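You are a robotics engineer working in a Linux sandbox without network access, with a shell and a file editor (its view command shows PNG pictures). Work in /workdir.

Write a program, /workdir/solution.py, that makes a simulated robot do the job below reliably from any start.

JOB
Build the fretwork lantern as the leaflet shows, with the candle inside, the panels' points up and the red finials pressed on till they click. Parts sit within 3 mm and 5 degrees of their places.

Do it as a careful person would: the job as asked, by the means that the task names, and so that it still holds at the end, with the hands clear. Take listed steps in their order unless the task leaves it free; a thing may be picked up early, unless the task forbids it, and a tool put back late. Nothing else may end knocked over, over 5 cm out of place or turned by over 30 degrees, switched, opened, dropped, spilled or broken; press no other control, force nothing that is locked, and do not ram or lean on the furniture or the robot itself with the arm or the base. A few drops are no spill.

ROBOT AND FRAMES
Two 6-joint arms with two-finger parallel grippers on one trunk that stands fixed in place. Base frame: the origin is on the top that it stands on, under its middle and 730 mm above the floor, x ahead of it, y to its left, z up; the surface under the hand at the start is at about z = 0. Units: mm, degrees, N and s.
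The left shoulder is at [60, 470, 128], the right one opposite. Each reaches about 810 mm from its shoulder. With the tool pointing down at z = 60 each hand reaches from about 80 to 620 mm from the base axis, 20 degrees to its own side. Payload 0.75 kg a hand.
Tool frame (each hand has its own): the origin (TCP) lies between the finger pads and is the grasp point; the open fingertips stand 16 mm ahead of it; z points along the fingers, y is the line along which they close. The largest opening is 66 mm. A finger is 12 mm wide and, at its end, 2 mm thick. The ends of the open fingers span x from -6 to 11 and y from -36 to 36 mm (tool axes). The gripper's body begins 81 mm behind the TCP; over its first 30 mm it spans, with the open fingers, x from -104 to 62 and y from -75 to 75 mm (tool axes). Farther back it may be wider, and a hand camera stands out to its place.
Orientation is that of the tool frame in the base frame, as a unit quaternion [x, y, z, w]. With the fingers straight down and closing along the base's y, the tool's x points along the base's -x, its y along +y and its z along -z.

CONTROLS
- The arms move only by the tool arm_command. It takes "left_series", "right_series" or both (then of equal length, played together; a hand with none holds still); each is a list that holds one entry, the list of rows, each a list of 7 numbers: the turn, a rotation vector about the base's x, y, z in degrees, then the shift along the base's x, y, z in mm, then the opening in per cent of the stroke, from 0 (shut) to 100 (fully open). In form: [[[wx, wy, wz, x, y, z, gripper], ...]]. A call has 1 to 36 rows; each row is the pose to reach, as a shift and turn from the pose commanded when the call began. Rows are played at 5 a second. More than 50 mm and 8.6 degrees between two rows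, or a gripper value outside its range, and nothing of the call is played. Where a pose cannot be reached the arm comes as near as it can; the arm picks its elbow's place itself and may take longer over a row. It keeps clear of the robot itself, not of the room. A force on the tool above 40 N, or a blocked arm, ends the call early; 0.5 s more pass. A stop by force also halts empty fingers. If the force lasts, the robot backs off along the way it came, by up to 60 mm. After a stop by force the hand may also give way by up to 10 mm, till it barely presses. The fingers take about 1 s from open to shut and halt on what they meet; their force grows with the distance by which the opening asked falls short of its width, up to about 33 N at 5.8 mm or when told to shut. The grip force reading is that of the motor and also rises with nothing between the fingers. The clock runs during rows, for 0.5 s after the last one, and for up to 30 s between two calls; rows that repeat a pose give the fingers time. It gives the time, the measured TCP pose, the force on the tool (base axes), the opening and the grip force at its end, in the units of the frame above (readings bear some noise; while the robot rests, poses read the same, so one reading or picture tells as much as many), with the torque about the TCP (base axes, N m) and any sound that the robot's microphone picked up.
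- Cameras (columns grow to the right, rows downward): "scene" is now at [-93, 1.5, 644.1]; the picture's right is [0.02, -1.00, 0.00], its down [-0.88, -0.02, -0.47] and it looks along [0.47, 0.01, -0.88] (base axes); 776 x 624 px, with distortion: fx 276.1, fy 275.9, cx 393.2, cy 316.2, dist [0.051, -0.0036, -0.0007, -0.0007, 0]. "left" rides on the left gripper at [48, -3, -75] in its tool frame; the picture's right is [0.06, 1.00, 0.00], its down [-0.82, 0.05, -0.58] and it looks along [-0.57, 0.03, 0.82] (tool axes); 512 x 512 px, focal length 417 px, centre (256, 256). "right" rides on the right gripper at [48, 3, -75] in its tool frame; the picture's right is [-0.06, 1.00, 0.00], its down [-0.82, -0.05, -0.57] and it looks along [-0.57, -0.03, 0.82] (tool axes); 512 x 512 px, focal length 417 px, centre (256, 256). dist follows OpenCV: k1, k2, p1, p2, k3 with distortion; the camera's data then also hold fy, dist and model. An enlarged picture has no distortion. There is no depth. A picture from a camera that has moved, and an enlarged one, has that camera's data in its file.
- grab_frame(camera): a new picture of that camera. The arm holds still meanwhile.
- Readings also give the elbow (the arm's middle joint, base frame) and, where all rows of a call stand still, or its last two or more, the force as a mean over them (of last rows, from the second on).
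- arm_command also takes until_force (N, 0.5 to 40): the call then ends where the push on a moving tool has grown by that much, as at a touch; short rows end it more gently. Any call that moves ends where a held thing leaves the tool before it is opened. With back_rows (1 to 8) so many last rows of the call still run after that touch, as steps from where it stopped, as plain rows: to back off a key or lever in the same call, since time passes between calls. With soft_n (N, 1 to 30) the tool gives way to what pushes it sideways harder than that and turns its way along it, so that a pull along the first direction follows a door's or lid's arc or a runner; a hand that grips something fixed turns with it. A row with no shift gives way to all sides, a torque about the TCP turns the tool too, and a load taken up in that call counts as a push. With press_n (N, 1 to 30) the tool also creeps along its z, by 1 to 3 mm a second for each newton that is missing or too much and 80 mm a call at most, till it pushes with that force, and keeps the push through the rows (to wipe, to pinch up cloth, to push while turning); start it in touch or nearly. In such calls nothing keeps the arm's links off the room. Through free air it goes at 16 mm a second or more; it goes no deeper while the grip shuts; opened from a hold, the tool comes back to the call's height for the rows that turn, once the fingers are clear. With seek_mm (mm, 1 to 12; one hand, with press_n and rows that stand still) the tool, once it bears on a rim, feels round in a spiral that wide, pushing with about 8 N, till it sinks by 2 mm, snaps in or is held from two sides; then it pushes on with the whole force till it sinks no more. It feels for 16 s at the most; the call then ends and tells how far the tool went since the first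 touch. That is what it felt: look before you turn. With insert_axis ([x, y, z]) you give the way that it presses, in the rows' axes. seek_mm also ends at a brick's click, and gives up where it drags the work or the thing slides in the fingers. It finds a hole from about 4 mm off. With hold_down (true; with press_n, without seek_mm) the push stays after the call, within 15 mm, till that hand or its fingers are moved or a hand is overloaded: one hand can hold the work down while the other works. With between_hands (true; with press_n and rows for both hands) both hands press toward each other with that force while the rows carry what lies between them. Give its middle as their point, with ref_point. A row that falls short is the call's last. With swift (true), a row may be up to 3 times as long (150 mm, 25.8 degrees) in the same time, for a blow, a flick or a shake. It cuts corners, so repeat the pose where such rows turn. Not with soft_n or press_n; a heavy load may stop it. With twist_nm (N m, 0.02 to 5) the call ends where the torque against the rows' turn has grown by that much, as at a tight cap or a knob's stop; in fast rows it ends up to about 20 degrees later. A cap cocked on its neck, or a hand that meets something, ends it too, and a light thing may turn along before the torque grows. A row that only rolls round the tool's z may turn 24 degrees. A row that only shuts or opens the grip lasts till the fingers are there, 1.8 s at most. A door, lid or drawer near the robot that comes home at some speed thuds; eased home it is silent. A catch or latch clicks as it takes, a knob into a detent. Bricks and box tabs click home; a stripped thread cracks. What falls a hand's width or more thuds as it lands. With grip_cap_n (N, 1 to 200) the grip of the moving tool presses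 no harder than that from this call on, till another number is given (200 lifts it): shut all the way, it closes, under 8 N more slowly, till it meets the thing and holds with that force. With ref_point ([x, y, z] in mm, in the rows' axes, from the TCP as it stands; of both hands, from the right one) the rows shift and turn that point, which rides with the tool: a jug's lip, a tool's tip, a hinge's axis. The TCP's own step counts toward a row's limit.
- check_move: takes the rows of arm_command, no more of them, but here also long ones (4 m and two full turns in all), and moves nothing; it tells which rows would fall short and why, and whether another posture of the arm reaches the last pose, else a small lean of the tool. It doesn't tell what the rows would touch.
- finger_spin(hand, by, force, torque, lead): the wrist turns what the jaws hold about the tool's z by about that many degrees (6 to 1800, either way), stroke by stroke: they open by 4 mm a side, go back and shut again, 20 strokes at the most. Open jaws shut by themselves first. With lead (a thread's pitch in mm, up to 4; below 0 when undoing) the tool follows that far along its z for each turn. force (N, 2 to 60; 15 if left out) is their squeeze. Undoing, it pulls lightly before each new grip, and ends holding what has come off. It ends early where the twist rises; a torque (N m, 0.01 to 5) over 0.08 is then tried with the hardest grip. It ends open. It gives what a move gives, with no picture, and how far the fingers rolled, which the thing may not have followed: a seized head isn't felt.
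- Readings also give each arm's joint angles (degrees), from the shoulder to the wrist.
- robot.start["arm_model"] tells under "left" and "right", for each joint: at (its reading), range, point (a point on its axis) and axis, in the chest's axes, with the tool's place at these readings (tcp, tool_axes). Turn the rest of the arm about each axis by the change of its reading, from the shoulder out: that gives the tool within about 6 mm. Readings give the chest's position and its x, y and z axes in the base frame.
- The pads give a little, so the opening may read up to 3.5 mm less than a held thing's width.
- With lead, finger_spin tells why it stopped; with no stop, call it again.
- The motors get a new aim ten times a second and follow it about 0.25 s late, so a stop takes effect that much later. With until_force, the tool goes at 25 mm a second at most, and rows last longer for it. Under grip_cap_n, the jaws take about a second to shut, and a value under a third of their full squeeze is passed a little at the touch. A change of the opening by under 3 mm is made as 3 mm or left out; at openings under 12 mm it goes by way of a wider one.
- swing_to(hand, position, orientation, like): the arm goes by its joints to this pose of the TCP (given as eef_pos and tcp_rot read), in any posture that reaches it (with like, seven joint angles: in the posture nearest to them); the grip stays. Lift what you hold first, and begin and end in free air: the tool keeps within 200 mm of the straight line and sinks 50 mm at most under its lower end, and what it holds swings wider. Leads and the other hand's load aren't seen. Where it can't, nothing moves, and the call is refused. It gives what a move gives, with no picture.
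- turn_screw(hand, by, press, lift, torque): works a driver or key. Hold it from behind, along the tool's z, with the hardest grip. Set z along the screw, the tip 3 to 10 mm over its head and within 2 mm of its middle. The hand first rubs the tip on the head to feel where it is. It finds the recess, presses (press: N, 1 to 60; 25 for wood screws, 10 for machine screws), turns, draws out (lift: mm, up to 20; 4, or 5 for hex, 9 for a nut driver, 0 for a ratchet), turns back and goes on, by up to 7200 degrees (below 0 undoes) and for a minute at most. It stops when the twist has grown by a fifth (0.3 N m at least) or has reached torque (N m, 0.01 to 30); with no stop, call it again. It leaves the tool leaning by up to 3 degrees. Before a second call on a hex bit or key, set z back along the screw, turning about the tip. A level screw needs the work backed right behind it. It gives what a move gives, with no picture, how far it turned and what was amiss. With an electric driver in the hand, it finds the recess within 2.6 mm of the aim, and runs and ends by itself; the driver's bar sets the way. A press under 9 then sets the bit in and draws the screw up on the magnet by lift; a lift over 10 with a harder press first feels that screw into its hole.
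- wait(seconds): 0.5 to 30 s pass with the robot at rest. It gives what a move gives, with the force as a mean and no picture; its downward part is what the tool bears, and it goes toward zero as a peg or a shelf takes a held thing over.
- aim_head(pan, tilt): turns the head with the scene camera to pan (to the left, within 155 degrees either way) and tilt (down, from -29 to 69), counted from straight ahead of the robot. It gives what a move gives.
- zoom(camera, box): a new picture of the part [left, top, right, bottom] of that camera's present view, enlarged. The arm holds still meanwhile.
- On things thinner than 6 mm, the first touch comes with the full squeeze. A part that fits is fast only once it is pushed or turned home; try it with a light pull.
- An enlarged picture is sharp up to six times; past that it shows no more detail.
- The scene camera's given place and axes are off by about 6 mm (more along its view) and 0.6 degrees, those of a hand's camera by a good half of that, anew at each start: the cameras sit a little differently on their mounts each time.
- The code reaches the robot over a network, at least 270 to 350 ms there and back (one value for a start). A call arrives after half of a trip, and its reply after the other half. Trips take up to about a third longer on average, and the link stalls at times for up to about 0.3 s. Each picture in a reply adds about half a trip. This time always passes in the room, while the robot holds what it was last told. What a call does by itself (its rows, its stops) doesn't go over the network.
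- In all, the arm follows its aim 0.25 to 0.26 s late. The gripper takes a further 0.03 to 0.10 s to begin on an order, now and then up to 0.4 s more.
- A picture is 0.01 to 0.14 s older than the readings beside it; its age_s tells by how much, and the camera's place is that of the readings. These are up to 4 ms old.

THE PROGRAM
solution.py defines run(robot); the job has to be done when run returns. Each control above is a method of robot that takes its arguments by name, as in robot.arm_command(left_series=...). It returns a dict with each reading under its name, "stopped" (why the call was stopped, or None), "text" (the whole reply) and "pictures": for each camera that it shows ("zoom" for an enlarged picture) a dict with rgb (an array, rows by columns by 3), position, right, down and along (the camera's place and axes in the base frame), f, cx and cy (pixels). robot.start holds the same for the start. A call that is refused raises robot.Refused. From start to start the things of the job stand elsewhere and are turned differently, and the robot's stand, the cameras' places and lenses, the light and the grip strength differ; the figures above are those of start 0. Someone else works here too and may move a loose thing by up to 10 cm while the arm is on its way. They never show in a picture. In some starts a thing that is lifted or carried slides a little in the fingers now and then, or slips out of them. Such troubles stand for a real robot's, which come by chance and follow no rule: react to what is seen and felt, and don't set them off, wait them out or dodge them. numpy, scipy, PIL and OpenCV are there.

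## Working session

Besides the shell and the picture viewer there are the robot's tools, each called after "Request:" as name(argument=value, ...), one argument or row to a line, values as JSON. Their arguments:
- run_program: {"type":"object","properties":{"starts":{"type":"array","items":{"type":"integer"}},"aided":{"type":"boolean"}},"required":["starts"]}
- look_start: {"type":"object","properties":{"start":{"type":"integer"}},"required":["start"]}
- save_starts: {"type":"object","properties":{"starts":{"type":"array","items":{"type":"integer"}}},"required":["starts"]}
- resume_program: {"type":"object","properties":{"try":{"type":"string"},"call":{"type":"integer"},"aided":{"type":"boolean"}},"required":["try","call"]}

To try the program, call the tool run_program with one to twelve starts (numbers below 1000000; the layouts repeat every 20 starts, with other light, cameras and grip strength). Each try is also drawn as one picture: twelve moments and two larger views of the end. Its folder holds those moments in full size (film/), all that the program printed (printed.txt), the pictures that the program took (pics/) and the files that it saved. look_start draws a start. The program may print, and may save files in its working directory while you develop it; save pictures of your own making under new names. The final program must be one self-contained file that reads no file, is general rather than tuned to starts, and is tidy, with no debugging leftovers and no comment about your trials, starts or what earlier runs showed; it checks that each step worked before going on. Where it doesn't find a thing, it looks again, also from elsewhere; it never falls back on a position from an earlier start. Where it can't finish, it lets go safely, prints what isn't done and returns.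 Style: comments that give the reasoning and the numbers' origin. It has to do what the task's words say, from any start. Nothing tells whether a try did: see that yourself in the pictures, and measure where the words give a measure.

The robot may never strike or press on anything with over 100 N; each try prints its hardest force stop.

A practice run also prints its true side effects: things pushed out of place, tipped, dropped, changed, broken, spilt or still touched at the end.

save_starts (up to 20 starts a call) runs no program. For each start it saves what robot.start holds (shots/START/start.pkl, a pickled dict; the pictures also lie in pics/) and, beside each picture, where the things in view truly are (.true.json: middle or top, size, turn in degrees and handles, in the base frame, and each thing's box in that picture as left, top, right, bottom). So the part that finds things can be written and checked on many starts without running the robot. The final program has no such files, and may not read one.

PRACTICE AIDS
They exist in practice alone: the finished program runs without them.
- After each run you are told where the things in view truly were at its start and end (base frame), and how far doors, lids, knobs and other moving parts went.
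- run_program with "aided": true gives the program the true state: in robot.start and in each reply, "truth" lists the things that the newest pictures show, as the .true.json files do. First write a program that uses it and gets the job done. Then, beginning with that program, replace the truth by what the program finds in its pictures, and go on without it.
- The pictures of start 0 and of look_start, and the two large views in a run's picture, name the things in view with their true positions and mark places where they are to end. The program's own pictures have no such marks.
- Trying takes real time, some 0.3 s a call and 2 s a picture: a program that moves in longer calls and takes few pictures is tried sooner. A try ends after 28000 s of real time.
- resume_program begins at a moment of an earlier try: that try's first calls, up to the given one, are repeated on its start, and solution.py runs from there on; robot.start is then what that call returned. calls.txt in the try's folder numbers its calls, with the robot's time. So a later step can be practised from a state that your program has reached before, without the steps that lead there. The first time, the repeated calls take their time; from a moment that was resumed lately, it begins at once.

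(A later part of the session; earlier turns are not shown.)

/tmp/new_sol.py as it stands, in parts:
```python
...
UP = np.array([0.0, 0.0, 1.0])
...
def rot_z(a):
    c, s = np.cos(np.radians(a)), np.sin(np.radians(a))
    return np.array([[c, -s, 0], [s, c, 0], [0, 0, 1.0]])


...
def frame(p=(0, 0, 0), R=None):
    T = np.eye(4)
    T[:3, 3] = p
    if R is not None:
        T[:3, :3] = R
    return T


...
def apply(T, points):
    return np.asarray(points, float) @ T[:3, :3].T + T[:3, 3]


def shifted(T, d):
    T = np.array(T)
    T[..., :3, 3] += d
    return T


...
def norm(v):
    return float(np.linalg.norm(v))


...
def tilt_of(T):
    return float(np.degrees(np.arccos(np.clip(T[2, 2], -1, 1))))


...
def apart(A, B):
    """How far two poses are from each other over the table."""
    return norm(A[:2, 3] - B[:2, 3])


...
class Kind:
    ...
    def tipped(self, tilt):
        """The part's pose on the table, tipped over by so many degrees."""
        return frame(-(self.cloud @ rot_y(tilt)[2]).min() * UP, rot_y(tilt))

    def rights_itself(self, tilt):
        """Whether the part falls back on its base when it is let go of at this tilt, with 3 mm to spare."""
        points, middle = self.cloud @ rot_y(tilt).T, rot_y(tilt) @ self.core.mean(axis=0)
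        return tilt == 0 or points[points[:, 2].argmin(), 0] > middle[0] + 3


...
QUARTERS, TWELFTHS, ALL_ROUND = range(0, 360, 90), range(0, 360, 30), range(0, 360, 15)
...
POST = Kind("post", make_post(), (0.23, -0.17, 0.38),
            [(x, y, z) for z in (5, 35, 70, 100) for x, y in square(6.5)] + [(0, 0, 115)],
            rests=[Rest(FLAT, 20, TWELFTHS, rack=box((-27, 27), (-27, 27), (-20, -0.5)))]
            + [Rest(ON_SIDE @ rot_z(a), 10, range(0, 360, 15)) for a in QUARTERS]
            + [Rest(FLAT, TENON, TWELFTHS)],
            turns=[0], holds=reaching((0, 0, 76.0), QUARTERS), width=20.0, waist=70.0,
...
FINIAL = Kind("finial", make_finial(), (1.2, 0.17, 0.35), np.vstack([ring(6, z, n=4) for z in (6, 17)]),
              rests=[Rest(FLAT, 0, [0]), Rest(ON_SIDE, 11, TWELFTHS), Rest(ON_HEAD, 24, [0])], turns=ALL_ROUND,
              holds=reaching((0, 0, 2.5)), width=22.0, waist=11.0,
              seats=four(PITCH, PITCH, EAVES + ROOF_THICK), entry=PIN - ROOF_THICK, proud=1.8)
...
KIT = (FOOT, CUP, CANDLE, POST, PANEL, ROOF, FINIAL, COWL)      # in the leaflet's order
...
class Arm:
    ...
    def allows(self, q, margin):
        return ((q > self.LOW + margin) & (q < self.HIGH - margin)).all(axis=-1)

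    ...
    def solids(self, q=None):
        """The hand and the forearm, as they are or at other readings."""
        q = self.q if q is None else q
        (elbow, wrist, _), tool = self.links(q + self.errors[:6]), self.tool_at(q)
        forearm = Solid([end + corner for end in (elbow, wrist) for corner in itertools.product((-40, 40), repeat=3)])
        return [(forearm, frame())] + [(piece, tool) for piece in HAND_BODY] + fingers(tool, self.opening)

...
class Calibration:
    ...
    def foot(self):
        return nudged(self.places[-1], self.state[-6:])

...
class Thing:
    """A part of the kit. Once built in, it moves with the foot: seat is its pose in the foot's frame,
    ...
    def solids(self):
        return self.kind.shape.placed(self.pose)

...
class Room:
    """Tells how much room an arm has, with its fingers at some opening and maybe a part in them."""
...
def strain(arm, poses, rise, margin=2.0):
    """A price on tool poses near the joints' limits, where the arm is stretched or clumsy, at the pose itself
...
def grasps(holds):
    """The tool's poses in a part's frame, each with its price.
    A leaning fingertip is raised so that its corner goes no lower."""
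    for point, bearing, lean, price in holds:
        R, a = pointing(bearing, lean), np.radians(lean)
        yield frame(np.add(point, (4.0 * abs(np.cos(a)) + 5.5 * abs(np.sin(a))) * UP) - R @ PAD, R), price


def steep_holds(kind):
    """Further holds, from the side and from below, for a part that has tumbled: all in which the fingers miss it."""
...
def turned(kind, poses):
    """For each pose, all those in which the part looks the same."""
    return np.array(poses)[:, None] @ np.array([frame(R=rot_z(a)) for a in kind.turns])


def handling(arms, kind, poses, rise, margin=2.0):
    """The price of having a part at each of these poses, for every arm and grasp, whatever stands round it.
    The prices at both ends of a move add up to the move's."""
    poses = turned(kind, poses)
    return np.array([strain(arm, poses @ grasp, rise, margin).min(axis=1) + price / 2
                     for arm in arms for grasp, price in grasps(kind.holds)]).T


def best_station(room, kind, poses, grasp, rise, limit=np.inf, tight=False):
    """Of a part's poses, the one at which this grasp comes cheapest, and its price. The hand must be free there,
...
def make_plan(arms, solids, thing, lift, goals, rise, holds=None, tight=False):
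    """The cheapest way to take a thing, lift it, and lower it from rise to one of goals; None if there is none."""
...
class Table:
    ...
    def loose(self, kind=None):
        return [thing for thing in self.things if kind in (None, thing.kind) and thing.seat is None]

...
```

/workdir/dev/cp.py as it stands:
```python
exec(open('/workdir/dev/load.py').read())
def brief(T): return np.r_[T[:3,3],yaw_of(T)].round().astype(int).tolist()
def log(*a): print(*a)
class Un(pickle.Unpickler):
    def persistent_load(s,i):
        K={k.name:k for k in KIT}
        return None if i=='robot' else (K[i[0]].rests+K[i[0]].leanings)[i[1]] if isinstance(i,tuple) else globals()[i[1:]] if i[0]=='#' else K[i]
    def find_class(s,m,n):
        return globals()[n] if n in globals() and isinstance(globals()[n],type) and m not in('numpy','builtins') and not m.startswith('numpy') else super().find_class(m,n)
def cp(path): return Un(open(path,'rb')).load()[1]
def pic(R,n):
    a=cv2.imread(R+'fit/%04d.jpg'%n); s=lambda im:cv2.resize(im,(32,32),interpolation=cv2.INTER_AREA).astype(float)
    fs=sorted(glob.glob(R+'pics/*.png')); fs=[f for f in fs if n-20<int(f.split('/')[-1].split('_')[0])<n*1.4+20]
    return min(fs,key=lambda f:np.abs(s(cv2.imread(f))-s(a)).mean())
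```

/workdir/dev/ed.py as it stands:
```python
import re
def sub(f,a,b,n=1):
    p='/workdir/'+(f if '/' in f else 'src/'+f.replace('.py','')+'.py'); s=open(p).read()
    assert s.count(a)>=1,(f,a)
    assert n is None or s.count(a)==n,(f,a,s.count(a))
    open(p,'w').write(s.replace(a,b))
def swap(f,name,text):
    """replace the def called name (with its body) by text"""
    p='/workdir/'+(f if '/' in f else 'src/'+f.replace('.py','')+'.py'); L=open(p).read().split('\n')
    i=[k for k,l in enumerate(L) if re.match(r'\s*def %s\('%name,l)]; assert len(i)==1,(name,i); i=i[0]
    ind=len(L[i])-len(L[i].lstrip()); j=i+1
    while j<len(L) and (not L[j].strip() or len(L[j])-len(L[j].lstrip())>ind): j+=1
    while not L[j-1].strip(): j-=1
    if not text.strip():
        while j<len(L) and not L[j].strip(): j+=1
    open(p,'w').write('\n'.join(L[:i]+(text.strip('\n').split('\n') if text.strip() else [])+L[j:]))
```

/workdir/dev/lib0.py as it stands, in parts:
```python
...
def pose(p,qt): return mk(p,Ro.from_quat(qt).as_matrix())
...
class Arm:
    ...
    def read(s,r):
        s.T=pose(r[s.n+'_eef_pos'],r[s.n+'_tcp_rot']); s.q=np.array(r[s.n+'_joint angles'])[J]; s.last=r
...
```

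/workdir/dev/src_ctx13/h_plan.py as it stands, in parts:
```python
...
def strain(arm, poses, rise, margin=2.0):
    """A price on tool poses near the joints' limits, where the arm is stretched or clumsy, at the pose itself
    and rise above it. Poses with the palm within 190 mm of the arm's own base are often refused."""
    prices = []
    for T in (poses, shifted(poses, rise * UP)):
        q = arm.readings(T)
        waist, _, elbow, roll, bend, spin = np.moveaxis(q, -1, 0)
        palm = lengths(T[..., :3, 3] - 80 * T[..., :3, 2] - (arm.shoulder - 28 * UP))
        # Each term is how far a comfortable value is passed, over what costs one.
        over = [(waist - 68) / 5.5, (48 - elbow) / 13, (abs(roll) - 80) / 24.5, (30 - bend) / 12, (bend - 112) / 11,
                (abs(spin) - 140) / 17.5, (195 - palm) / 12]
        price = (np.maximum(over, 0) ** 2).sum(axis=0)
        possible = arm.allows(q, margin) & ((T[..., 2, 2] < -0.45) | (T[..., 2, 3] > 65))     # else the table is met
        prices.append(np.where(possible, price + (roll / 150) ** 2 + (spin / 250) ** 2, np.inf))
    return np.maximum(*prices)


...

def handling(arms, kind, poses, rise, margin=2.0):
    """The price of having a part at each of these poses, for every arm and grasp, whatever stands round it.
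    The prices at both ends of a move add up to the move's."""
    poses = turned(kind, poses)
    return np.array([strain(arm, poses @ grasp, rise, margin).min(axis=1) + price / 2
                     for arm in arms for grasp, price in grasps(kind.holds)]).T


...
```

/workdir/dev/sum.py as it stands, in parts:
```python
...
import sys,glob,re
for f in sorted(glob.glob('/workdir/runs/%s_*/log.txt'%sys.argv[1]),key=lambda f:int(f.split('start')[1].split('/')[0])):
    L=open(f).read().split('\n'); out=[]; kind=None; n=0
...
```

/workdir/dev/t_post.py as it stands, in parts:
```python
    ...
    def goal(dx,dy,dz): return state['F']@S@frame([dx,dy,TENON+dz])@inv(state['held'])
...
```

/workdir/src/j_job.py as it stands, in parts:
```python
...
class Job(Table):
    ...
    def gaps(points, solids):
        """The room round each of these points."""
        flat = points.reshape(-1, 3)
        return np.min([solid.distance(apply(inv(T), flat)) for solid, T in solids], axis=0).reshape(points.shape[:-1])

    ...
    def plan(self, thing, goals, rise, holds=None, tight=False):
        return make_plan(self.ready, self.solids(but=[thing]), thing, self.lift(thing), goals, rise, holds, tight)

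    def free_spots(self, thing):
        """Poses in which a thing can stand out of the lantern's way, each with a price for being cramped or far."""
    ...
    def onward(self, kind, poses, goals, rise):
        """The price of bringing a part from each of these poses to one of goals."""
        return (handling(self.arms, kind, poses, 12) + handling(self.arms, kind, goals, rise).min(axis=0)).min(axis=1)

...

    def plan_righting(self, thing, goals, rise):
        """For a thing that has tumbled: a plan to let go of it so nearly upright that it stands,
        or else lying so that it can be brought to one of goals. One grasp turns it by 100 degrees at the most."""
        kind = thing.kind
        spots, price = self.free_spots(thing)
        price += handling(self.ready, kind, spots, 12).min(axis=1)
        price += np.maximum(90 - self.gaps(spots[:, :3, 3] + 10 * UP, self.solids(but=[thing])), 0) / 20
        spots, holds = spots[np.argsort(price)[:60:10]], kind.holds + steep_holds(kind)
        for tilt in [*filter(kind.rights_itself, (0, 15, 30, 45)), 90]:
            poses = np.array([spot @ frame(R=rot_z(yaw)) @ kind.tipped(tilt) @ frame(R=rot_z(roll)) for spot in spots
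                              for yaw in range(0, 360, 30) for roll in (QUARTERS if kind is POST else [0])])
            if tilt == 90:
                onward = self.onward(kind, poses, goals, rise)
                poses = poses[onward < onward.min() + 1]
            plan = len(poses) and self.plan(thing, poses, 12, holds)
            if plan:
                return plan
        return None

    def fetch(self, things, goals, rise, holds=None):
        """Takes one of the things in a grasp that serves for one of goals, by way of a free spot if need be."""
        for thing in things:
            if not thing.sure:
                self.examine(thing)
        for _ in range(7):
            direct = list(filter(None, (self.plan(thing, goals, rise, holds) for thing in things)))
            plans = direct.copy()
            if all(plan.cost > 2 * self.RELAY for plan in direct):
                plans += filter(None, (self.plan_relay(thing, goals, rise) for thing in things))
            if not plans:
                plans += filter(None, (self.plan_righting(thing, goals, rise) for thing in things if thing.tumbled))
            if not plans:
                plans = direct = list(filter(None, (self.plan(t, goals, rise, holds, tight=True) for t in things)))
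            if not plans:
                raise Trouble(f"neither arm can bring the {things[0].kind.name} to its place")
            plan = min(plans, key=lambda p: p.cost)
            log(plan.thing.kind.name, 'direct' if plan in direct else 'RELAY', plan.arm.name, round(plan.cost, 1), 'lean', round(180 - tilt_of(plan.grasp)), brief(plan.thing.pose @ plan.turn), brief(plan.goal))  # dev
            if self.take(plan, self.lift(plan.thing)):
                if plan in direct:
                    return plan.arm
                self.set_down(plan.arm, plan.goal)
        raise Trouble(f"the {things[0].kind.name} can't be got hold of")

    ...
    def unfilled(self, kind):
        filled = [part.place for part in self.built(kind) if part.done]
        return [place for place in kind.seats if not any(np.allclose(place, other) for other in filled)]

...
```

```bash
cd /workdir && cat dev/load.py; cat > /tmp/r1.py <<'E'
exec(open('/workdir/dev/cp.py').read())
import time
job=cp('/workdir/runs/059_start2004/cp_install14.pkl')
f=job.loose(FINIAL)[0]; print(f.pose.round(2), f.sure, f.tumbled)
place=job.unfilled(FINIAL)[0]
kind=FINIAL
goals, rise = [shifted(job.foot.pose @ place, kind.proud * UP)], job.rise(kind) - kind.proud
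holds=kind.holds+steep_holds(kind)
print(len(holds),[h[2] for h in holds])
start=shifted(f.pose, max(-apply(f.pose, kind.cloud)[:, 2].min(), 0) * UP)
for tight in (False,True):
  for arm in job.arms:
    room=Room(arm,job.solids(but=[f]),kind.opening)
    for (g,p),h in zip(grasps(holds),holds):
        s=strain(arm,turned(kind,[start]).reshape(-1,4,4)@g,12,0 if tight else 2).min()
        c,src=best_station(room,kind,[start],g,12,tight=tight)
        if np.isfinite(s): print(tight,arm.name,h[2],round(s,1),round(c,1),None if src is None else (src@g)[:3,2].round(2))
E
python3 /tmp/r1.py
```

```text
import glob,os,pickle,time,sys
for _f in sorted(glob.glob('/workdir/src/*.py')):
    exec(compile(open(_f).read(),_f,'exec'))
np.set_printoptions(precision=2,suppress=True,linewidth=200)
def draw(view,items,scale=2,others=()):
    im=cv2.resize(view.rgb,None,fx=scale,fy=scale,interpolation=cv2.INTER_CUBIC)
    for k,(shape,T) in enumerate(items):
        oth=list(others)+[s for j,(sh,P) in enumerate(items) if j!=k for s in sh.placed(P)]
        m=Matches(view,shape,T,oth,np.eye(6)*1e-3)
        if not m.count: continue
        hit=((np.abs(m.offset)<2*np.hypot(.55,.1*m.scale)[:,None])&(m.strength>.25)).any(axis=1)
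        for u,h in zip(m.uv,hit):
            cv2.circle(im,tuple(int(v) for v in np.round(((u+.5)*scale-.5)*16)),int(16*max(1,scale*.6)),(0,255,255) if h else (255,0,255),-1,cv2.LINE_AA,4)
    return im
def save(name,ims,cols=3):
    if not isinstance(ims,list): ims=[ims]
    h=max(i.shape[0] for i in ims); w=max(i.shape[1] for i in ims); cols=min(cols,len(ims))
    W=np.zeros((h*((len(ims)+cols-1)//cols),w*cols,3),np.uint8)
    for k,i in enumerate(ims): W[k//cols*h:k//cols*h+i.shape[0],k%cols*w:k%cols*w+i.shape[1]]=i
    cv2.imwrite(name,W[...,::-1])
def resid(view,shape,T,others=()):
    """mean residual (mm, outward +) by tag"""
    m=Matches(view,shape,T,others,np.eye(6)*.15)
    out={}
    k=np.argmax(m.strength*np.exp(-.5*(m.offset/m.scale[:,None]/.8)**2),axis=1)
    o=m.offset[np.arange(m.count),k]/m.scale; s=m.strength[np.arange(m.count),k]
    for t in np.unique(m.rows[:,8]):
        sel=(m.rows[:,8]==t)&(s>.3)&(np.abs(o)<1.5)
        if sel.sum()>2: out[int(t)]=round(float(np.median(o[sel])),2)
    return out
import json
def picture(path):
    d=json.load(open(path[:-4]+'.json')); d['rgb']=cv2.imread(path)[...,::-1].copy(); return d
class Rb:
    def __init__(s,start): s.start=pickle.load(open(f'/workdir/shots/{start}/start.pkl','rb'))
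def handview(arm,path):
    v=View(picture(path)); v.q=arm.backward(v.pose@inv(arm.mount)); v.pose=arm.camera_at(v.q); v.tool=arm.tool_at(v.q); return v
def measure(views,make,p0,T,sig=(6,6,6,2,2,4),others=(),cam=(.3,.3,.3,.1,.1,.1),psig=1.0,its=6,win=1.0,verbose=True):
    """fit the parameters of make(**p) and one pose; each view may be a little off"""
    p=dict(p0); keys=list(p)
    T=fit_pose(views,make(**p),T,list(sig),others,tries=3000).pose
    D=np.zeros((len(views),6)); n=len(keys); N=n+6+6*len(views)
    for it in range(its):
        sh=make(**p); shs=[make(**{**p,k:p[k]+1e-3}) for k in keys]
        H=np.zeros((N,N)); g=np.zeros(N); rs=[]
        for i,v in enumerate(views):
            P=nudged(T,D[i]); m=Matches(v,sh,P,others,np.eye(6)*.3)
            if not m.count: continue
            eye=apply(inv(P),v.eye); rows=sh.seen_from(eye)
            idx=np.argmin(((m.rows[:,None,:6]-rows[None,:,:6])**2).sum(2),axis=1)
            Jp=np.zeros((m.count,n))
            for k,s2 in enumerate(shs):
                r2=s2.seen_from(eye)
                if len(r2)==len(rows): Jp[:,k]=((v.project(apply(P,r2[idx,:3]))-m.uv)*m.normal).sum(1)/1e-3
            wd=np.hypot(.6,m.scale*max(.15,win*.6**it))
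            a=m.strength*np.exp(-.5*(m.offset/wd[:,None])**2); k=a.argmax(1); o=m.offset[np.arange(m.count),k]; w=(a.max(1)/(a.max(1)+.2))/wd**2/3
            J=np.zeros((m.count,N)); J[:,:n]=Jp; J[:,n:n+6]=m.jacobian; J[:,n+6+6*i:n+12+6*i]=m.jacobian
            H+=J.T@(J*w[:,None]); g+=J.T@(w*o); rs.append(np.mean(a.max(1)>.15))
        pr=np.r_[np.full(n,psig**-2),np.full(6,1e-2),np.tile(np.array(cam)**-2.,len(views))]
        x0=np.r_[[p[k]-p0[k] for k in keys],np.zeros(6),D.ravel()]
        C=np.linalg.inv(H+np.diag(pr)); x=C@(g-pr*x0)
        for k,key in enumerate(keys): p[key]+=x[k]
        T=nudged(T,x[n:n+6]); D+=x[n+6:].reshape(-1,6)
    if verbose:
        print(' '.join(f'{k}={p[k]:.2f}({np.sqrt(C[i,i]):.2f})' for i,k in enumerate(keys))); print('  pose',T[:3,3],round(yaw_of(T),2),round(tilt_of(T),2),'support',np.round(rs,2))
    return p,T,[nudged(T,d) for d in D]
def truths(s):
    d=json.load(open(f'/workdir/shots/{s%20}/pics/000_scene.true.json')); return d if isinstance(d,list) else d['things']
def true_pose(t):
    return frame([t['centre'][0],t['centre'][1],t['foot_top_z'][0]+(TENON if 'post' in t['name'] else 0)],rot_z(t['yaw']))
def sceneview(s):
    p=dict(Rb(s).start['pictures']['scene'])
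    K=np.array([[p['f'],0,p['cx']-.5],[0,p['fy'],p['cy']-.5],[0,0,1]]); K2=K.copy(); K2[1,1]=p['f']
    p['rgb']=cv2.undistort(p['rgb'],K,np.array(p['dist'],float),None,K2); return View(p)
def ov(path):
    d=pickle.load(open(path,'rb')); d['rgb']=cv2.imdecode(d['rgb'],1); return View(d)
[[   0.     -0.79   -0.61   66.94]
 [  -0.     -0.61    0.79 -178.48]
 [  -1.     -0.     -0.      9.25]
 [   0.      0.      0.      1.  ]] True True
30 [0, 10, -10, 20, -20, 30, -30, 38, -38, 45, -45, 51, 56, -165, -150, -135, -120, -105, -90, -75, -60, 60, 75, 90, 105, 120, 135, 150, 165, 180]
False right -150 0.5 inf None
False right -135 0.3 inf None
False right -120 0.2 inf None
False right -105 0.2 inf None
False right -90 0.4 inf None
False right 90 0.4 inf None
False right 105 0.1 inf None
False right 120 0.2 inf None
False right 135 0.3 0.7 [-0.43  0.56 -0.71]
False right 150 0.9 3.3 [-0.53  0.68 -0.5 ]
True left -90 1.4 inf None
True left 90 4.1 inf None
True right -150 0.5 inf None
True right -135 0.3 inf None
True right -120 0.2 1.1 [-0.3   0.39 -0.87]
True right -105 0.2 inf None
True right -90 0.4 inf None
True right 90 0.4 inf None
True right 105 0.1 inf None
True right 120 0.2 1.5 [-0.48  0.26 -0.84]
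True right 135 0.3 0.7 [-0.43  0.56 -0.71]
True right 150 0.9 2.3 [-0.63  0.6  -0.49]
```

```bash
cd /workdir && cat >> /tmp/r1.py <<'E'
self=job; thing=f
spots, price = self.free_spots(thing)
print(len(spots))
price += handling(self.ready, kind, spots, 12).min(axis=1)
price += np.maximum(90 - self.gaps(spots[:, :3, 3] + 10 * UP, self.solids(but=[thing])), 0) / 20
spots = spots[np.argsort(price)[:60:10]]
print(spots[:,:2,3])
print([t for t in (0,15,30,45) if kind.rights_itself(t)])
poses = np.array([spot @ frame(R=rot_z(yaw)) @ kind.tipped(90) for spot in spots for yaw in range(0, 360, 30)])
on=self.onward(kind, poses, goals, rise)
print(on.reshape(6,-1).round(1))
for sel in (poses[on<on.min()+1],poses):
    t=time.time(); p=len(sel) and self.plan(thing,sel,12,holds); print(len(sel),p and (p.cost,p.goal.round(2)),time.time()-t)
E
python3 /tmp/r1.py | tail -32
```

```text
False right 150 0.9 3.3 [-0.53  0.68 -0.5 ]
True left -90 1.4 inf None
True left 90 4.1 inf None
True right -150 0.5 inf None
True right -135 0.3 inf None
True right -120 0.2 1.1 [-0.3   0.39 -0.87]
True right -105 0.2 inf None
True right -90 0.4 inf None
True right 90 0.4 inf None
True right 105 0.1 inf None
True right 120 0.2 1.5 [-0.48  0.26 -0.84]
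True right 135 0.3 0.7 [-0.43  0.56 -0.71]
True right 150 0.9 2.3 [-0.63  0.6  -0.49]
203
[[ 170. -200.]
 [ 190. -140.]
 [ 150. -160.]
 [ 190. -120.]
 [ 150. -120.]
 [ 210. -120.]]
[0, 15]
[[1.9 1.9 1.9 3.1 7.2 inf inf inf 7.2 3.5 2.1 2. ]
 [2.  1.9 2.2 3.6 6.7 inf inf inf 7.9 3.8 2.2 2. ]
 [2.  1.9 1.9 3.7 inf inf inf inf 8.7 4.2 2.2 2. ]
 [2.  1.9 2.2 3.7 7.4 inf inf inf 8.2 4.  2.2 2. ]
 [2.  1.9 2.3 4.1 8.5 inf inf inf 9.3 4.7 2.2 2.1]
 [2.  1.9 2.2 3.6 7.  inf inf inf 7.6 3.7 2.2 2. ]]
30 None 0.05330801010131836
72 (np.float64(1.0916594262021815), array([[  -0.,   -0.,   -1.,  150.],
       [   0.,   -1.,    0., -120.],
       [  -1.,    0.,    0.,   11.],
       [   0.,    0.,    0.,    1.]])) 0.10793805122375488
```

```bash
cd /workdir && cat > /tmp/mc.py <<'E'
exec(open('/workdir/dev/cp.py').read())
import time,collections
log=lambda *a:None
name=sys.argv[1]; N=int(sys.argv[2]); kind={k.name:k for k in KIT}[name]
rng=np.random.default_rng(int(sys.argv[3]) if len(sys.argv)>3 else 0)
stage={'finial':'install11','cowl':'install15','cup':'place_foot0','candle':'install1'}[name]
runs=sorted(glob.glob('/workdir/runs/05[6-9]_start*/cp_%s.pkl'%stage))
class Done(Exception): pass
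res=collections.Counter(); fails=[]; t0=time.time()
for n in range(N):
    r=runs[n%len(runs)]; job=cp(r)
    if not job.loose(kind): continue
    f=job.loose(kind)[rng.integers(len(job.loose(kind)))]
    for o in job.loose(kind):
        if o is not f: job.things.remove(o)
    rest=kind.rests[1 if (name=='cowl' or rng.random()<0.85) else 2]
    for _ in range(50):
        T=frame([*(f.pose[:2,3]+rng.normal(size=2)*25),0],rot_z(rng.uniform(0,360)))@rest.pose
        if job.gaps(apply(T,kind.cloud),job.solids(but=[f])).min()>1: break
    f.pose,f.rest,f.sure=T,rest,True
    place=job.unfilled(kind)[rng.integers(len(job.unfilled(kind)))]
    goals, rise = [shifted(job.foot.pose @ place, kind.proud * UP)], job.rise(kind) - kind.proud
    steps=[]
    def take(plan,lift):
        plan.arm.load=None; steps.append(plan); return True
    def set_down(arm,goal):
        t=tilt_of(goal); f.tried=[]
        if t<50: f.pose,f.rest=frame([*goal[:2,3],0]),kind.standing
        else: f.pose=goal
    job.take,job.set_down=take,set_down
    try:
        job.fetch([f],goals,rise); res[len(steps)]+=1
    except Trouble as e:
        res['fail']+=1; fails.append((r.split('/')[3],T[:2,3].round().tolist(),T[:3,2].round(2).tolist(),len(steps),str(e)[:20]))
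print(res,round(time.time()-t0)); print(*fails,sep='\n')
E
(python3 /tmp/mc.py finial 150 > /tmp/o1 &  python3 /tmp/mc.py cup 60 > /tmp/o2; python3 /tmp/mc.py cowl 60 >> /tmp/o2; wait); cat /tmp/o1 /tmp/o2
```

```text
Counter({1: 65, 2: 54, 'fail': 28, 3: 2, 4: 1}) 91
('056_start122', [446.0, 344.0], [0.39, -0.92, 0.0], 7, "the finial can't be ")
('056_start147', [85.0, -230.0], [-0.63, 0.78, 0.0], 0, 'neither arm can brin')
('056_start148', [110.0, 164.0], [-0.78, 0.63, 0.0], 0, 'neither arm can brin')
('057_start155', [-14.0, -292.0], [-0.97, 0.25, 0.0], 0, 'neither arm can brin')
('058_start1003', [-0.0, -69.0], [-0.85, 0.52, 0.0], 0, 'neither arm can brin')
('058_start1007', [-19.0, -201.0], [-0.29, -0.96, 0.0], 0, 'neither arm can brin')
('058_start1010', [428.0, 321.0], [-0.0, 0.0, -1.0], 0, 'neither arm can brin')
('059_start2002', [85.0, -246.0], [0.0, 0.0, -1.0], 0, 'neither arm can brin')
('059_start2003', [31.0, -116.0], [-0.9, -0.43, 0.0], 0, 'neither arm can brin')
('056_start122', [400.0, 297.0], [0.0, -0.0, -1.0], 0, 'neither arm can brin')
('056_start150', [87.0, -62.0], [-0.99, 0.15, 0.0], 0, 'neither arm can brin')
('057_start154', [58.0, -114.0], [0.02, -1.0, 0.0], 0, 'neither arm can brin')
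('057_start155', [66.0, -122.0], [-0.19, 0.98, 0.0], 0, 'neither arm can brin')
('057_start156', [102.0, 325.0], [0.0, -0.0, -1.0], 0, 'neither arm can brin')
('057_start157', [84.0, -127.0], [-0.46, -0.89, 0.0], 0, 'neither arm can brin')
('058_start1010', [-3.0, -239.0], [0.49, -0.87, 0.0], 0, 'neither arm can brin')
('059_start2002', [41.0, -170.0], [0.07, -1.0, 0.0], 0, 'neither arm can brin')
('059_start2003', [69.0, -49.0], [-0.34, -0.94, 0.0], 0, 'neither arm can brin')
('059_start2008', [112.0, 129.0], [-0.76, 0.65, 0.0], 0, 'neither arm can brin')
('057_start155', [36.0, -176.0], [-0.58, -0.81, 0.0], 0, 'neither arm can brin')
('057_start157', [129.0, -141.0], [0.0, 0.0, -1.0], 0, 'neither arm can brin')
('058_start1008', [129.0, -66.0], [-0.98, 0.22, 0.0], 0, 'neither arm can brin')
('058_start1010', [385.0, 311.0], [0.0, 0.0, -1.0], 0, 'neither arm can brin')
('059_start2008', [82.0, 142.0], [-0.92, 0.39, 0.0], 0, 'neither arm can brin')
('059_start2010', [33.0, -236.0], [0.31, 0.95, 0.0], 0, 'neither arm can brin')
('056_start122', [456.0, 337.0], [0.0, -0.0, -1.0], 7, "the finial can't be ")
('056_start147', [48.0, -161.0], [0.65, 0.76, 0.0], 0, 'neither arm can brin')
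('056_start148', [47.0, 118.0], [0.56, -0.83, 0.0], 0, 'neither arm can brin')
Counter({1: 21, 'fail': 21, 2: 17, 3: 1}) 42
('056_start143', [168.0, -383.0], [0.0, 0.0, -1.0], 0, 'neither arm can brin')
('056_start144', [106.0, -337.0], [-0.0, 0.0, -1.0], 0, 'neither arm can brin')
('057_start153', [510.0, -270.0], [0.0, 0.0, -1.0], 0, 'neither arm can brin')
('057_start156', [271.0, -232.0], [-0.0, -0.0, -1.0], 0, 'neither arm can brin')
('057_start157', [408.0, -0.0], [-0.0, 0.0, -1.0], 0, 'neither arm can brin')
('057_start162', [186.0, -201.0], [0.0, -0.0, -1.0], 0, 'neither arm can brin')
('057_start171', [233.0, -15.0], [0.0, -0.0, -1.0], 0, 'neither arm can brin')
('057_start191', [237.0, -56.0], [0.0, 0.0, -1.0], 0, 'neither arm can brin')
('058_start1006', [94.0, -157.0], [0.0, 0.0, -1.0], 0, 'neither arm can brin')
('058_start1007', [182.0, -315.0], [-0.0, -0.0, -1.0], 0, 'neither arm can brin')
('059_start2003', [166.0, -367.0], [-0.0, 0.0, -1.0], 0, 'neither arm can brin')
('059_start2004', [155.0, -323.0], [0.0, 0.0, -1.0], 0, 'neither arm can brin')
('059_start2005', [270.0, -226.0], [0.0, -0.0, -1.0], 0, 'neither arm can brin')
('059_start2006', [34.0, -134.0], [0.0, 0.0, -1.0], 0, 'neither arm can brin')
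('059_start2010', [74.0, -168.0], [0.0, -0.0, -1.0], 0, 'neither arm can brin')
('059_start2011', [218.0, -35.0], [0.0, 0.0, -1.0], 0, 'neither arm can brin')
('056_start140', [450.0, -293.0], [-0.0, 0.0, -1.0], 0, 'neither arm can brin')
('056_start143', [154.0, -337.0], [0.0, -0.0, -1.0], 0, 'neither arm can brin')
('056_start144', [190.0, -349.0], [-0.0, 0.0, -1.0], 0, 'neither arm can brin')
('056_start148', [43.0, -200.0], [0.0, -0.0, -1.0], 0, 'neither arm can brin')
('056_start150', [36.0, -123.0], [-0.0, 0.0, -1.0], 0, 'neither arm can brin')
Counter({2: 32, 'fail': 28}) 29
('056_start122', [350.0, -302.0], [0.73, 0.19, -0.66], 0, 'neither arm can brin')
('056_start140', [43.0, -328.0], [0.64, -0.39, -0.66], 0, 'neither arm can brin')
('056_start141', [248.0, -115.0], [-0.73, -0.2, -0.66], 0, 'neither arm can brin')
('056_start145', [79.0, -260.0], [-0.73, -0.19, -0.66], 0, 'neither arm can brin')
('056_start146', [362.0, -273.0], [0.74, 0.13, -0.66], 0, 'neither arm can brin')
('056_start148', [555.0, -339.0], [0.75, -0.01, -0.66], 0, 'neither arm can brin')
('056_start150', [186.0, -292.0], [0.5, 0.57, -0.66], 0, 'neither arm can brin')
('056_start151', [57.0, -183.0], [-0.28, 0.7, -0.66], 0, 'neither arm can brin')
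('057_start153', [214.0, -187.0], [-0.33, 0.68, -0.66], 0, 'neither arm can brin')
('057_start155', [188.0, -281.0], [-0.54, -0.53, -0.66], 0, 'neither arm can brin')
('057_start157', [284.0, -318.0], [0.7, 0.27, -0.66], 0, 'neither arm can brin')
('057_start159', [274.0, -371.0], [0.71, 0.24, -0.66], 0, 'neither arm can brin')
('057_start160', [30.0, -307.0], [-0.36, -0.67, -0.66], 0, 'neither arm can brin')
('057_start191', [70.0, -202.0], [-0.75, 0.0, -0.66], 0, 'neither arm can brin')
('058_start1003', [67.0, -284.0], [0.17, -0.74, -0.66], 0, 'neither arm can brin')
('058_start1005', [106.0, -230.0], [-0.1, -0.75, -0.66], 0, 'neither arm can brin')
('058_start1006', [352.0, -258.0], [0.75, 0.07, -0.66], 0, 'neither arm can brin')
('058_start1008', [540.0, -318.0], [0.58, -0.48, -0.66], 0, 'neither arm can brin')
('059_start2000', [24.0, -300.0], [-0.57, -0.5, -0.66], 0, 'neither arm can brin')
('059_start2006', [390.0, -297.0], [0.04, 0.75, -0.66], 0, 'neither arm can brin')
('059_start2007', [269.0, -400.0], [0.54, 0.53, -0.66], 0, 'neither arm can brin')
('059_start2008', [537.0, -338.0], [-0.71, -0.25, -0.66], 0, 'neither arm can brin')
('059_start2010', [220.0, -254.0], [-0.53, -0.54, -0.66], 0, 'neither arm can brin')
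('059_start2011', [69.0, -150.0], [-0.71, -0.24, -0.66], 0, 'neither arm can brin')
('056_start122', [287.0, -268.0], [0.46, 0.6, -0.66], 0, 'neither arm can brin')
('056_start150', [253.0, -264.0], [0.31, 0.69, -0.66], 0, 'neither arm can brin')
('056_start151', [45.0, -165.0], [-0.37, -0.66, -0.66], 0, 'neither arm can brin')
('057_start153', [202.0, -204.0], [0.48, 0.59, -0.66], 0, 'neither arm can brin')
```

```bash
cd /workdir && cat /tmp/drops.py | head -30; for f in runs/0[45]*_start*/log.txt; do awk -v f=$f '/held thing left the tool/ && /TROUBLE/ {p=1; c=0; printf "%s %s | ", f, $1} /(direct|RELAY|ASIDE)/ && !p {last=$3" "$4" "$8} p && /found|refound/ && c<2 {printf "%s %s %s %s %s %s; ", $3,$4,$5,$6,$7,$8; c++} p && /(direct|RELAY|ASIDE|END)/ {print " <- " last; p=0}' $f; done | sed 's/runs\///; s/\/log.txt//' | cut -c1-200
```

```text
import glob,collections,re
C=collections.Counter(); n=0; S=collections.defaultdict(list)
for R in sorted(glob.glob('/workdir/runs/0[45]*_*/')):
    try: L=open(R+'log.txt').read().split('\n')
    except: continue
    if not any('install16' in l or 'install15' in l for l in L): 
        print('incomplete',R[14:-1],[l[:90] for l in L if 'TROUBLE' in l][:1])
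    n+=1; kind=None
    for l in L:
        w=l.split()
        if len(w)>3 and w[3] in('direct','RELAY','ASIDE'): kind=w[2]
        if 'TROUBLE' in l: C[re.sub('left|right|row \d+','',l.split('TROUBLE')[1][:75]),kind]+=1
        if 'SLID' in l:
            d=[float(x) for x in l.split('[')[1].split(']')[0].split()]
            if d[2]<-4: S[kind].append(round(-d[2]))
print(n)
for k,v in sorted(C.items()): print(v,k)
for k,v in S.items(): print(k,sorted(v))
041_start79 105 | found finial 0 [182.7, -19.5, -0.3,;  <- finial ASIDE 20
041_start79 198 | found cup 0 [259.1, -27.5, 21.2,; refound cup 0 [258.3, -26.9, 21.1,;  <- cup direct 10
042_start66 486 | found finial 1 [266.5, -157.2, 10.5,; refound finial 2 1 [266.6, -154.9,;  <- finial direct 20
042_start70 408 | found roof 1 [351.0, -166.4, 8.9,; refound roof 2 0 [349.0, -165.0,;  <- roof direct 0
045_start85 544 | found cowl 0 [109.5, -202.5, -0.2,; refound cowl 2 0 [109.9, -202.4,;  <- cowl direct 10
045_start97 83 | found foot 0 [250.5, 39.4, 0.3,; refound foot 2 0 [250.2, 39.6,;  <- foot direct 0
045_start97 638 | found cowl 0 [359.3, -233.9, -0.7,; refound cowl 2 0 [357.8, -233.1,;  <- cowl direct 10
045_start99 630 | found finial 0 [212.8, -207.0, -0.2,; refound finial 2 0 [213.7, -206.1,;  <- finial direct 20
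049_start90 634 | found roof 0 [291.3, -479.7, 3.1,;  <- roof direct 10
049_start90 656 | found roof 0 [385.8, -41.8, 12.7,;  <- roof direct 10
051_start108 405 | found roof 0 [399.3, -174.0, 11.8,;  <- roof direct 0
051_start116 109 | found foot 1 [396.9, -50.9, 12.2,; refound foot 2 1 [397.5, -50.2,;  <- foot direct 0
054_start15 588 | found roof 0 [319.0, -185.7, 11.0,;  <- roof direct 0
054_start35 136 | found foot 0 [266.1, 55.3, 0.8,; refound foot 2 0 [266.0, 54.8,;  <- foot direct 0
055_start138 59 | found foot 0 [212.6, 32.2, 0.3,; refound foot 2 0 [212.9, 32.1,;  <- foot direct 0
056_start144 423 | found roof 1 [382.1, -135.2, 9.1,; refound roof 2 1 [381.1, -134.8,;  <- roof direct 0
056_start145 97 | found foot 0 [103.7, 218.1, 1.0,; refound foot 2 0 [104.0, 218.4,;  <- foot direct 20
056_start146 587 | found cowl 0 [410.8, 102.8, -0.0,; refound cowl 2 0 [410.3, 102.8,;  <- cowl direct 10
057_start152 527 | found finial 0 [304.4, -153.4, -0.3,;  <- finial direct 10
057_start153 63 | found foot 0 [285.8, 58.6, -0.0,; refound foot 2 0 [285.3, 58.4,;  <- foot direct 0
057_start153 596 | found finial 0 [344.2, -213.5, -0.4,; refound finial 2 0 [347.2, -211.0,;  <- finial direct 10
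057_start156 106 | found foot 0 [353.9, -18.3, -0.2,; found roof 0 [413.0, -168.7, 10.1,;  <- foot direct 0
058_start1000 377 | found roof 0 [345.9, -153.2, 10.8,;  <- roof direct 10
058_start1007 410 | found roof 0 [359.8, -148.9, 10.9,;  <- roof direct 10
059_start2004 620 | found finial 1 [68.0, -180.5, 10.3,; refound finial 2 1 [66.9, -178.5,;  <- finial direct 20
```

```bash
cd /workdir && cat > /tmp/e3.py <<'E'
exec(open('dev/ed.py').read())
f='src/j_job.py'
swap(f,'plan_righting','''    def plan_righting(self, thing, goals, rise):
        """For a thing that has tumbled: a plan to let go of it so nearly upright that it stands, or else lying
        so that the next grasp can stand it up or bring it to one of goals. One grasp turns it by 100 degrees at most."""
        kind, solids, spots = thing.kind, self.solids(but=[thing]), []
        holds = kind.holds + steep_holds(kind)
        free, price = self.free_spots(thing)
        price += self.onward(kind, free, goals, rise)
        price += np.maximum(90 - self.gaps(free[:, :3, 3] + 10 * UP, solids), 0) / 20
        for k in np.argsort(price):
            if np.isfinite(price[k]) and len(spots) < 12 and all(apart(free[k], spot) > 50 for spot in spots):
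                spots.append(free[k])

        def poses(*tilts):
            return [spot @ frame(R=rot_z(yaw)) @ kind.tipped(tilt) @ frame(R=rot_z(roll)) for tilt in tilts
                    for spot in spots for yaw in TWELFTHS for roll in (QUARTERS if kind is POST else [0])]

        def leads_on(pose):
            laid = Thing(kind, pose, thing.rest)
            return (make_plan(self.ready, solids, laid, 12, goals, rise)
                    or make_plan(self.ready, solids, laid, 12, poses(tilts[-1]), 12, holds))

        tilts = list(filter(kind.rights_itself, (0, 15, 30, 45)))
        for tight, tilt in itertools.product((False, True), tilts + [tilt_of(kind.rests[1].pose)]):
            ends = poses(tilt) if tilt in tilts else list(filter(leads_on, poses(tilt)))
            plan = ends and self.plan(thing, ends, 12, holds, tight)
            if plan:
                return plan
        return None
''')
E
cp -r src dev/src_ctx14a; python3 /tmp/e3.py; cat > /tmp/p.py <<'E'
import re
s=open('/tmp/mc.py').read()
s=s.replace("len(steps),str(e)[:20]))","len(steps),'SRC' if make_plan(job.arms,job.solids(but=[f]),f,12,[f.pose],12,kind.holds+steep_holds(kind),True) else 'nosrc',any(best_station(Room(a,job.solids(but=[f]),kind.opening),kind,[f.pose],g,12,tight=True)[1] is not None for a in job.arms for g,_ in grasps(kind.holds+steep_holds(kind)))))")
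open('/tmp/mc.py','w').write(s)
E
python3 /tmp/p.py; (timeout 550 python3 /tmp/mc.py finial 100 > /tmp/o1 &  timeout 270 python3 /tmp/mc.py cup 30 > /tmp/o2; timeout 270 python3 /tmp/mc.py cowl 30 >> /tmp/o2; wait); cat /tmp/o1 /tmp/o2
```

```text
Counter({2: 19, 'fail': 11}) 223
('056_start140', [43.0, -328.0], [0.64, -0.39, -0.66], 0, 'nosrc', False)
('056_start141', [248.0, -115.0], [-0.73, -0.2, -0.66], 0, 'nosrc', False)
('056_start145', [79.0, -260.0], [-0.73, -0.19, -0.66], 0, 'nosrc', False)
('056_start148', [555.0, -339.0], [0.75, -0.01, -0.66], 0, 'nosrc', False)
('056_start150', [186.0, -292.0], [0.5, 0.57, -0.66], 0, 'nosrc', False)
('056_start151', [57.0, -183.0], [-0.28, 0.7, -0.66], 0, 'nosrc', False)
('057_start155', [188.0, -281.0], [-0.54, -0.53, -0.66], 0, 'nosrc', False)
('057_start160', [30.0, -307.0], [-0.36, -0.67, -0.66], 0, 'nosrc', False)
('057_start191', [70.0, -202.0], [-0.75, 0.0, -0.66], 0, 'nosrc', False)
('058_start1003', [67.0, -284.0], [0.17, -0.74, -0.66], 0, 'nosrc', False)
('058_start1005', [106.0, -230.0], [-0.1, -0.75, -0.66], 0, 'nosrc', False)
```

```bash
cd /workdir && cat > /tmp/e3.py <<'E'
exec(open('dev/ed.py').read())
f='src/j_job.py'
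swap(f,'onward','''    def onward(self, kind, poses, goals, rise, holds=None):
        """The price of bringing a part from each of these poses to one of goals."""
        there = handling(self.arms, kind, goals, rise, holds=holds).min(axis=0)
        return (handling(self.arms, kind, poses, 12, holds=holds) + there).min(axis=1)
''')
swap(f,'plan_righting','''    def plan_righting(self, thing, goals, rise, tight):
        """For a thing that has tumbled: a plan to let go of it so nearly upright that it stands, or else lying so
        that the next grasp can stand it up or bring it to one of goals. One grasp turns it by 100 degrees at most."""
        kind, holds, spots = thing.kind, thing.kind.holds + steep_holds(thing.kind), []
        free, price = self.free_spots(thing)
        price += self.onward(kind, free, goals, rise)
        price += np.maximum(90 - self.gaps(free[:, :3, 3] + 10 * UP, self.solids(but=[thing])), 0) / 20
        for k in np.argsort(price):
            if np.isfinite(price[k]) and len(spots) < 15 and all(apart(free[k], spot) > 50 for spot in spots):
                spots.append(free[k])
        *standing, lying = [np.array([spot @ frame(R=rot_z(yaw)) @ kind.tipped(tilt) @ frame(R=rot_z(roll))
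                                      for spot in spots for yaw in TWELFTHS
                                      for roll in (QUARTERS if kind is POST else [0])])
                            for tilt in [*filter(kind.rights_itself, (0, 15, 30, 45)), tilt_of(kind.rests[1].pose)]]
        price = np.minimum(self.onward(kind, lying, goals, rise),
                           self.onward(kind, lying, standing[-1], 12, holds) + self.RELAY)
        choices = standing + [lying[price < price.min() + more] for more in (1, 3, 10)]
        return next(filter(None, (self.plan(thing, poses, 12, holds, tight) for poses in choices if len(poses))), None)
''')
sub(f,'''            if not plans:
                plans += filter(None, (self.plan_righting(thing, goals, rise) for thing in things if thing.tumbled))
            if not plans:
                plans = direct = list(filter(None, (self.plan(t, goals, rise, holds, tight=True) for t in things)))
''','''            if not plans:
                plans += filter(None, (self.plan_righting(t, goals, rise, tight=False) for t in things if t.tumbled))
            if not plans:
                plans = direct = list(filter(None, (self.plan(t, goals, rise, holds, tight=True) for t in things)))
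            if not plans:
                plans = list(filter(None, (self.plan_righting(t, goals, rise, tight=True) for t in things if t.tumbled)))
''')
f='src/h_plan.py'
sub(f,'def handling(arms, kind, poses, rise, margin=2.0):','def handling(arms, kind, poses, rise, margin=2.0, holds=None):')
sub(f,'''                     for arm in arms for grasp, price in grasps(kind.holds)]).T''','''                     for arm in arms for grasp, price in grasps(holds or kind.holds)]).T''')
sub(f,'''        possible = arm.allows(q, margin) & ((T[..., 2, 2] < -0.45) | (T[..., 2, 3] > 65))     # else the table is met
''','''        # Low down, the wrist meets the table unless the fingers point down, and a finger does unless they close level.
        possible = arm.allows(q, margin) & ((T[..., 2, 2] < -0.45) & (abs(T[..., 2, 1]) < 0.4) | (T[..., 2, 3] > 65))
''')
E
cp dev/src_ctx14a/* src/; python3 /tmp/e3.py; (timeout 550 python3 /tmp/mc.py finial 150 > /tmp/o1 &  timeout 270 python3 /tmp/mc.py cup 60 > /tmp/o2; timeout 270 python3 /tmp/mc.py cowl 60 >> /tmp/o2; wait); cat /tmp/o1 /tmp/o2
```

```text
Counter({1: 65, 2: 61, 'fail': 16, 3: 7, 4: 1}) 229
('056_start122', [446.0, 344.0], [0.39, -0.92, 0.0], 7, 'SRC', True)
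('056_start148', [110.0, 164.0], [-0.78, 0.63, 0.0], 7, 'SRC', True)
('058_start1003', [-0.0, -69.0], [-0.85, 0.52, 0.0], 0, 'nosrc', False)
('058_start1007', [-19.0, -201.0], [-0.29, -0.96, 0.0], 0, 'nosrc', False)
('056_start122', [400.0, 297.0], [0.0, -0.0, -1.0], 7, 'SRC', True)
('056_start150', [87.0, -62.0], [-0.99, 0.15, 0.0], 7, 'SRC', True)
('057_start154', [58.0, -114.0], [0.02, -1.0, 0.0], 0, 'nosrc', False)
('057_start156', [102.0, 325.0], [0.0, -0.0, -1.0], 0, 'SRC', True)
('058_start1010', [-3.0, -239.0], [0.49, -0.87, 0.0], 0, 'nosrc', False)
('059_start2002', [41.0, -170.0], [0.07, -1.0, 0.0], 0, 'nosrc', False)
('059_start2003', [69.0, -49.0], [-0.34, -0.94, 0.0], 0, 'nosrc', False)
('057_start155', [36.0, -176.0], [-0.58, -0.81, 0.0], 0, 'nosrc', False)
('059_start2010', [33.0, -236.0], [0.31, 0.95, 0.0], 0, 'nosrc', False)
('056_start122', [456.0, 337.0], [0.0, -0.0, -1.0], 7, 'SRC', True)
('056_start147', [48.0, -161.0], [0.65, 0.76, 0.0], 0, 'nosrc', False)
('056_start148', [47.0, 118.0], [0.56, -0.83, 0.0], 0, 'nosrc', False)
Counter({2: 34, 1: 21, 3: 4, 'fail': 1}) 147
('058_start1001', [63.0, 36.0], [-0.11, -0.99, 0.0], 0, 'nosrc', False)
Counter({2: 44, 'fail': 16}) 89
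('056_start140', [43.0, -328.0], [0.64, -0.39, -0.66], 0, 'nosrc', False)
('056_start141', [248.0, -115.0], [-0.73, -0.2, -0.66], 0, 'nosrc', False)
('056_start145', [79.0, -260.0], [-0.73, -0.19, -0.66], 0, 'nosrc', False)
('056_start148', [555.0, -339.0], [0.75, -0.01, -0.66], 0, 'nosrc', False)
('056_start150', [186.0, -292.0], [0.5, 0.57, -0.66], 0, 'nosrc', False)
('056_start151', [57.0, -183.0], [-0.28, 0.7, -0.66], 0, 'nosrc', False)
('057_start155', [188.0, -281.0], [-0.54, -0.53, -0.66], 0, 'nosrc', False)
('057_start160', [30.0, -307.0], [-0.36, -0.67, -0.66], 0, 'nosrc', False)
('057_start191', [70.0, -202.0], [-0.75, 0.0, -0.66], 0, 'nosrc', False)
('058_start1003', [67.0, -284.0], [0.17, -0.74, -0.66], 0, 'nosrc', False)
('058_start1005', [106.0, -230.0], [-0.1, -0.75, -0.66], 0, 'nosrc', False)
('059_start2000', [24.0, -300.0], [-0.57, -0.5, -0.66], 0, 'nosrc', False)
('059_start2010', [220.0, -254.0], [-0.53, -0.54, -0.66], 0, 'nosrc', False)
('059_start2011', [69.0, -150.0], [-0.71, -0.24, -0.66], 0, 'nosrc', False)
('056_start122', [287.0, -268.0], [0.46, 0.6, -0.66], 0, 'nosrc', False)
('056_start151', [45.0, -165.0], [-0.37, -0.66, -0.66], 0, 'nosrc', False)
```

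```bash
cd /workdir && cat > /tmp/r2.py <<'E'
exec(open('/workdir/dev/cp.py').read())
kind=FINIAL
for r,xy,ax in (('056_start148',[110,164],[-.78,.63,0]),('056_start150',[87,-62],[-.99,.15,0]),('056_start122',[446,344],[.39,-.92,0]),('057_start156',[102,325],[0,0,-1])):
  for pi in range(4):
    job=cp('/workdir/runs/%s/cp_install11.pkl'%r)
    f=min(job.loose(kind),key=lambda t:norm(t.pose[:2,3]-xy))
    for o in job.loose(kind):
        if o is not f: job.things.remove(o)
    rest=kind.rests[2 if ax[2] else 1]
    f.pose,f.rest,f.sure=frame([*xy,0],rot_z(np.degrees(np.arctan2(ax[1],ax[0]))))@rest.pose,rest,True
    place=job.unfilled(kind)[pi]
    goals, rise = [shifted(job.foot.pose @ place, kind.proud * UP)], job.rise(kind) - kind.proud
    steps=[]
    log=lambda *a:None
    def take(plan,lift): steps.append((plan.arm.name[0],round(180-tilt_of(plan.grasp)),*plan.goal[:2,3].round().astype(int).tolist(),round(tilt_of(plan.goal)),round(np.degrees(np.arctan2(plan.goal[1,2],plan.goal[0,2]))),round(float(plan.cost),1))); return True
    def set_down(arm,goal):
        f.tried=[]
        if tilt_of(goal)<50: f.pose,f.rest=frame([*goal[:2,3],0]),kind.standing
        else: f.pose=goal
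    job.take,job.set_down=take,set_down
    try: job.fetch([f],goals,rise); print(r,pi,'ok',len(steps))
    except Trouble as e: print(r,pi,brief(job.foot.pose),steps[:4])
E
timeout 550 python3 /tmp/r2.py
```

```text
056_start148 0 ok 3
056_start148 1 [271, 45, 0, -110] [('l', 120, 190, 220, 90, -90, 2.6), ('l', 105, 150, 260, 90, -60, 0.1), ('l', 90, 150, 260, 90, -60, 0.0), ('l', 90, 150, 260, 90, -60, 0.0)]
056_start148 2 [271, 45, 0, -110] [('l', 120, 190, 220, 90, -90, 2.6), ('l', 105, 150, 260, 90, -60, 0.1), ('l', 90, 150, 260, 90, -60, 0.0), ('l', 90, 150, 260, 90, -60, 0.0)]
056_start148 3 ok 2
056_start150 0 [272, 39, 0, -110] [('r', 120, 390, -320, 90, 60, 1.9), ('r', 105, 330, -320, 90, 30, 0.1), ('r', 90, 330, -320, 90, 30, 0.0), ('r', 90, 330, -320, 90, 30, 0.0)]
056_start150 1 [272, 39, 0, -110] [('r', 120, 390, -320, 90, 60, 1.9), ('r', 105, 230, -180, 90, 60, 0.1), ('r', 90, 330, -320, 90, 30, 0.0), ('r', 90, 330, -320, 90, 30, 0.0)]
056_start150 2 [272, 39, 0, -110] [('r', 120, 390, -320, 90, 60, 1.9), ('r', 105, 230, -180, 90, 60, 0.1), ('r', 90, 330, -320, 90, 30, 0.0), ('r', 90, 330, -320, 90, 30, 0.0)]
056_start150 3 [272, 39, 0, -110] [('r', 120, 390, -320, 90, 60, 1.9), ('r', 105, 330, -320, 90, 30, 0.1), ('r', 90, 330, -320, 90, 30, 0.0), ('r', 90, 330, -320, 90, 30, 0.0)]
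056_start122 0 [272, 60, 0, -100] [('l', 120, 430, 340, 90, -120, 0.3), ('l', 105, 430, 340, 90, -120, 0.1), ('l', 105, 430, 340, 90, -120, 0.1), ('l', 105, 430, 340, 90, -120, 0.1)]
056_start122 1 [272, 60, 0, -100] [('l', 105, 390, 300, 90, -150, 0.3), ('l', 105, 390, 300, 90, -150, 0.1), ('l', 105, 390, 300, 90, -150, 0.1), ('l', 105, 390, 300, 90, -150, 0.1)]
056_start122 2 [272, 60, 0, -100] [('l', 105, 390, 300, 90, -150, 0.3), ('l', 105, 390, 300, 90, -150, 0.1), ('l', 105, 390, 300, 90, -150, 0.1), ('l', 105, 390, 300, 90, -150, 0.1)]
056_start122 3 [272, 60, 0, -100] [('l', 120, 430, 340, 90, -120, 0.3), ('l', 105, 430, 340, 90, -120, 0.1), ('l', 105, 430, 340, 90, -120, 0.1), ('l', 105, 430, 340, 90, -120, 0.1)]
057_start156 0 [252, 55, 0, -109] []
057_start156 1 ok 2
057_start156 2 ok 2
057_start156 3 ok 4
```

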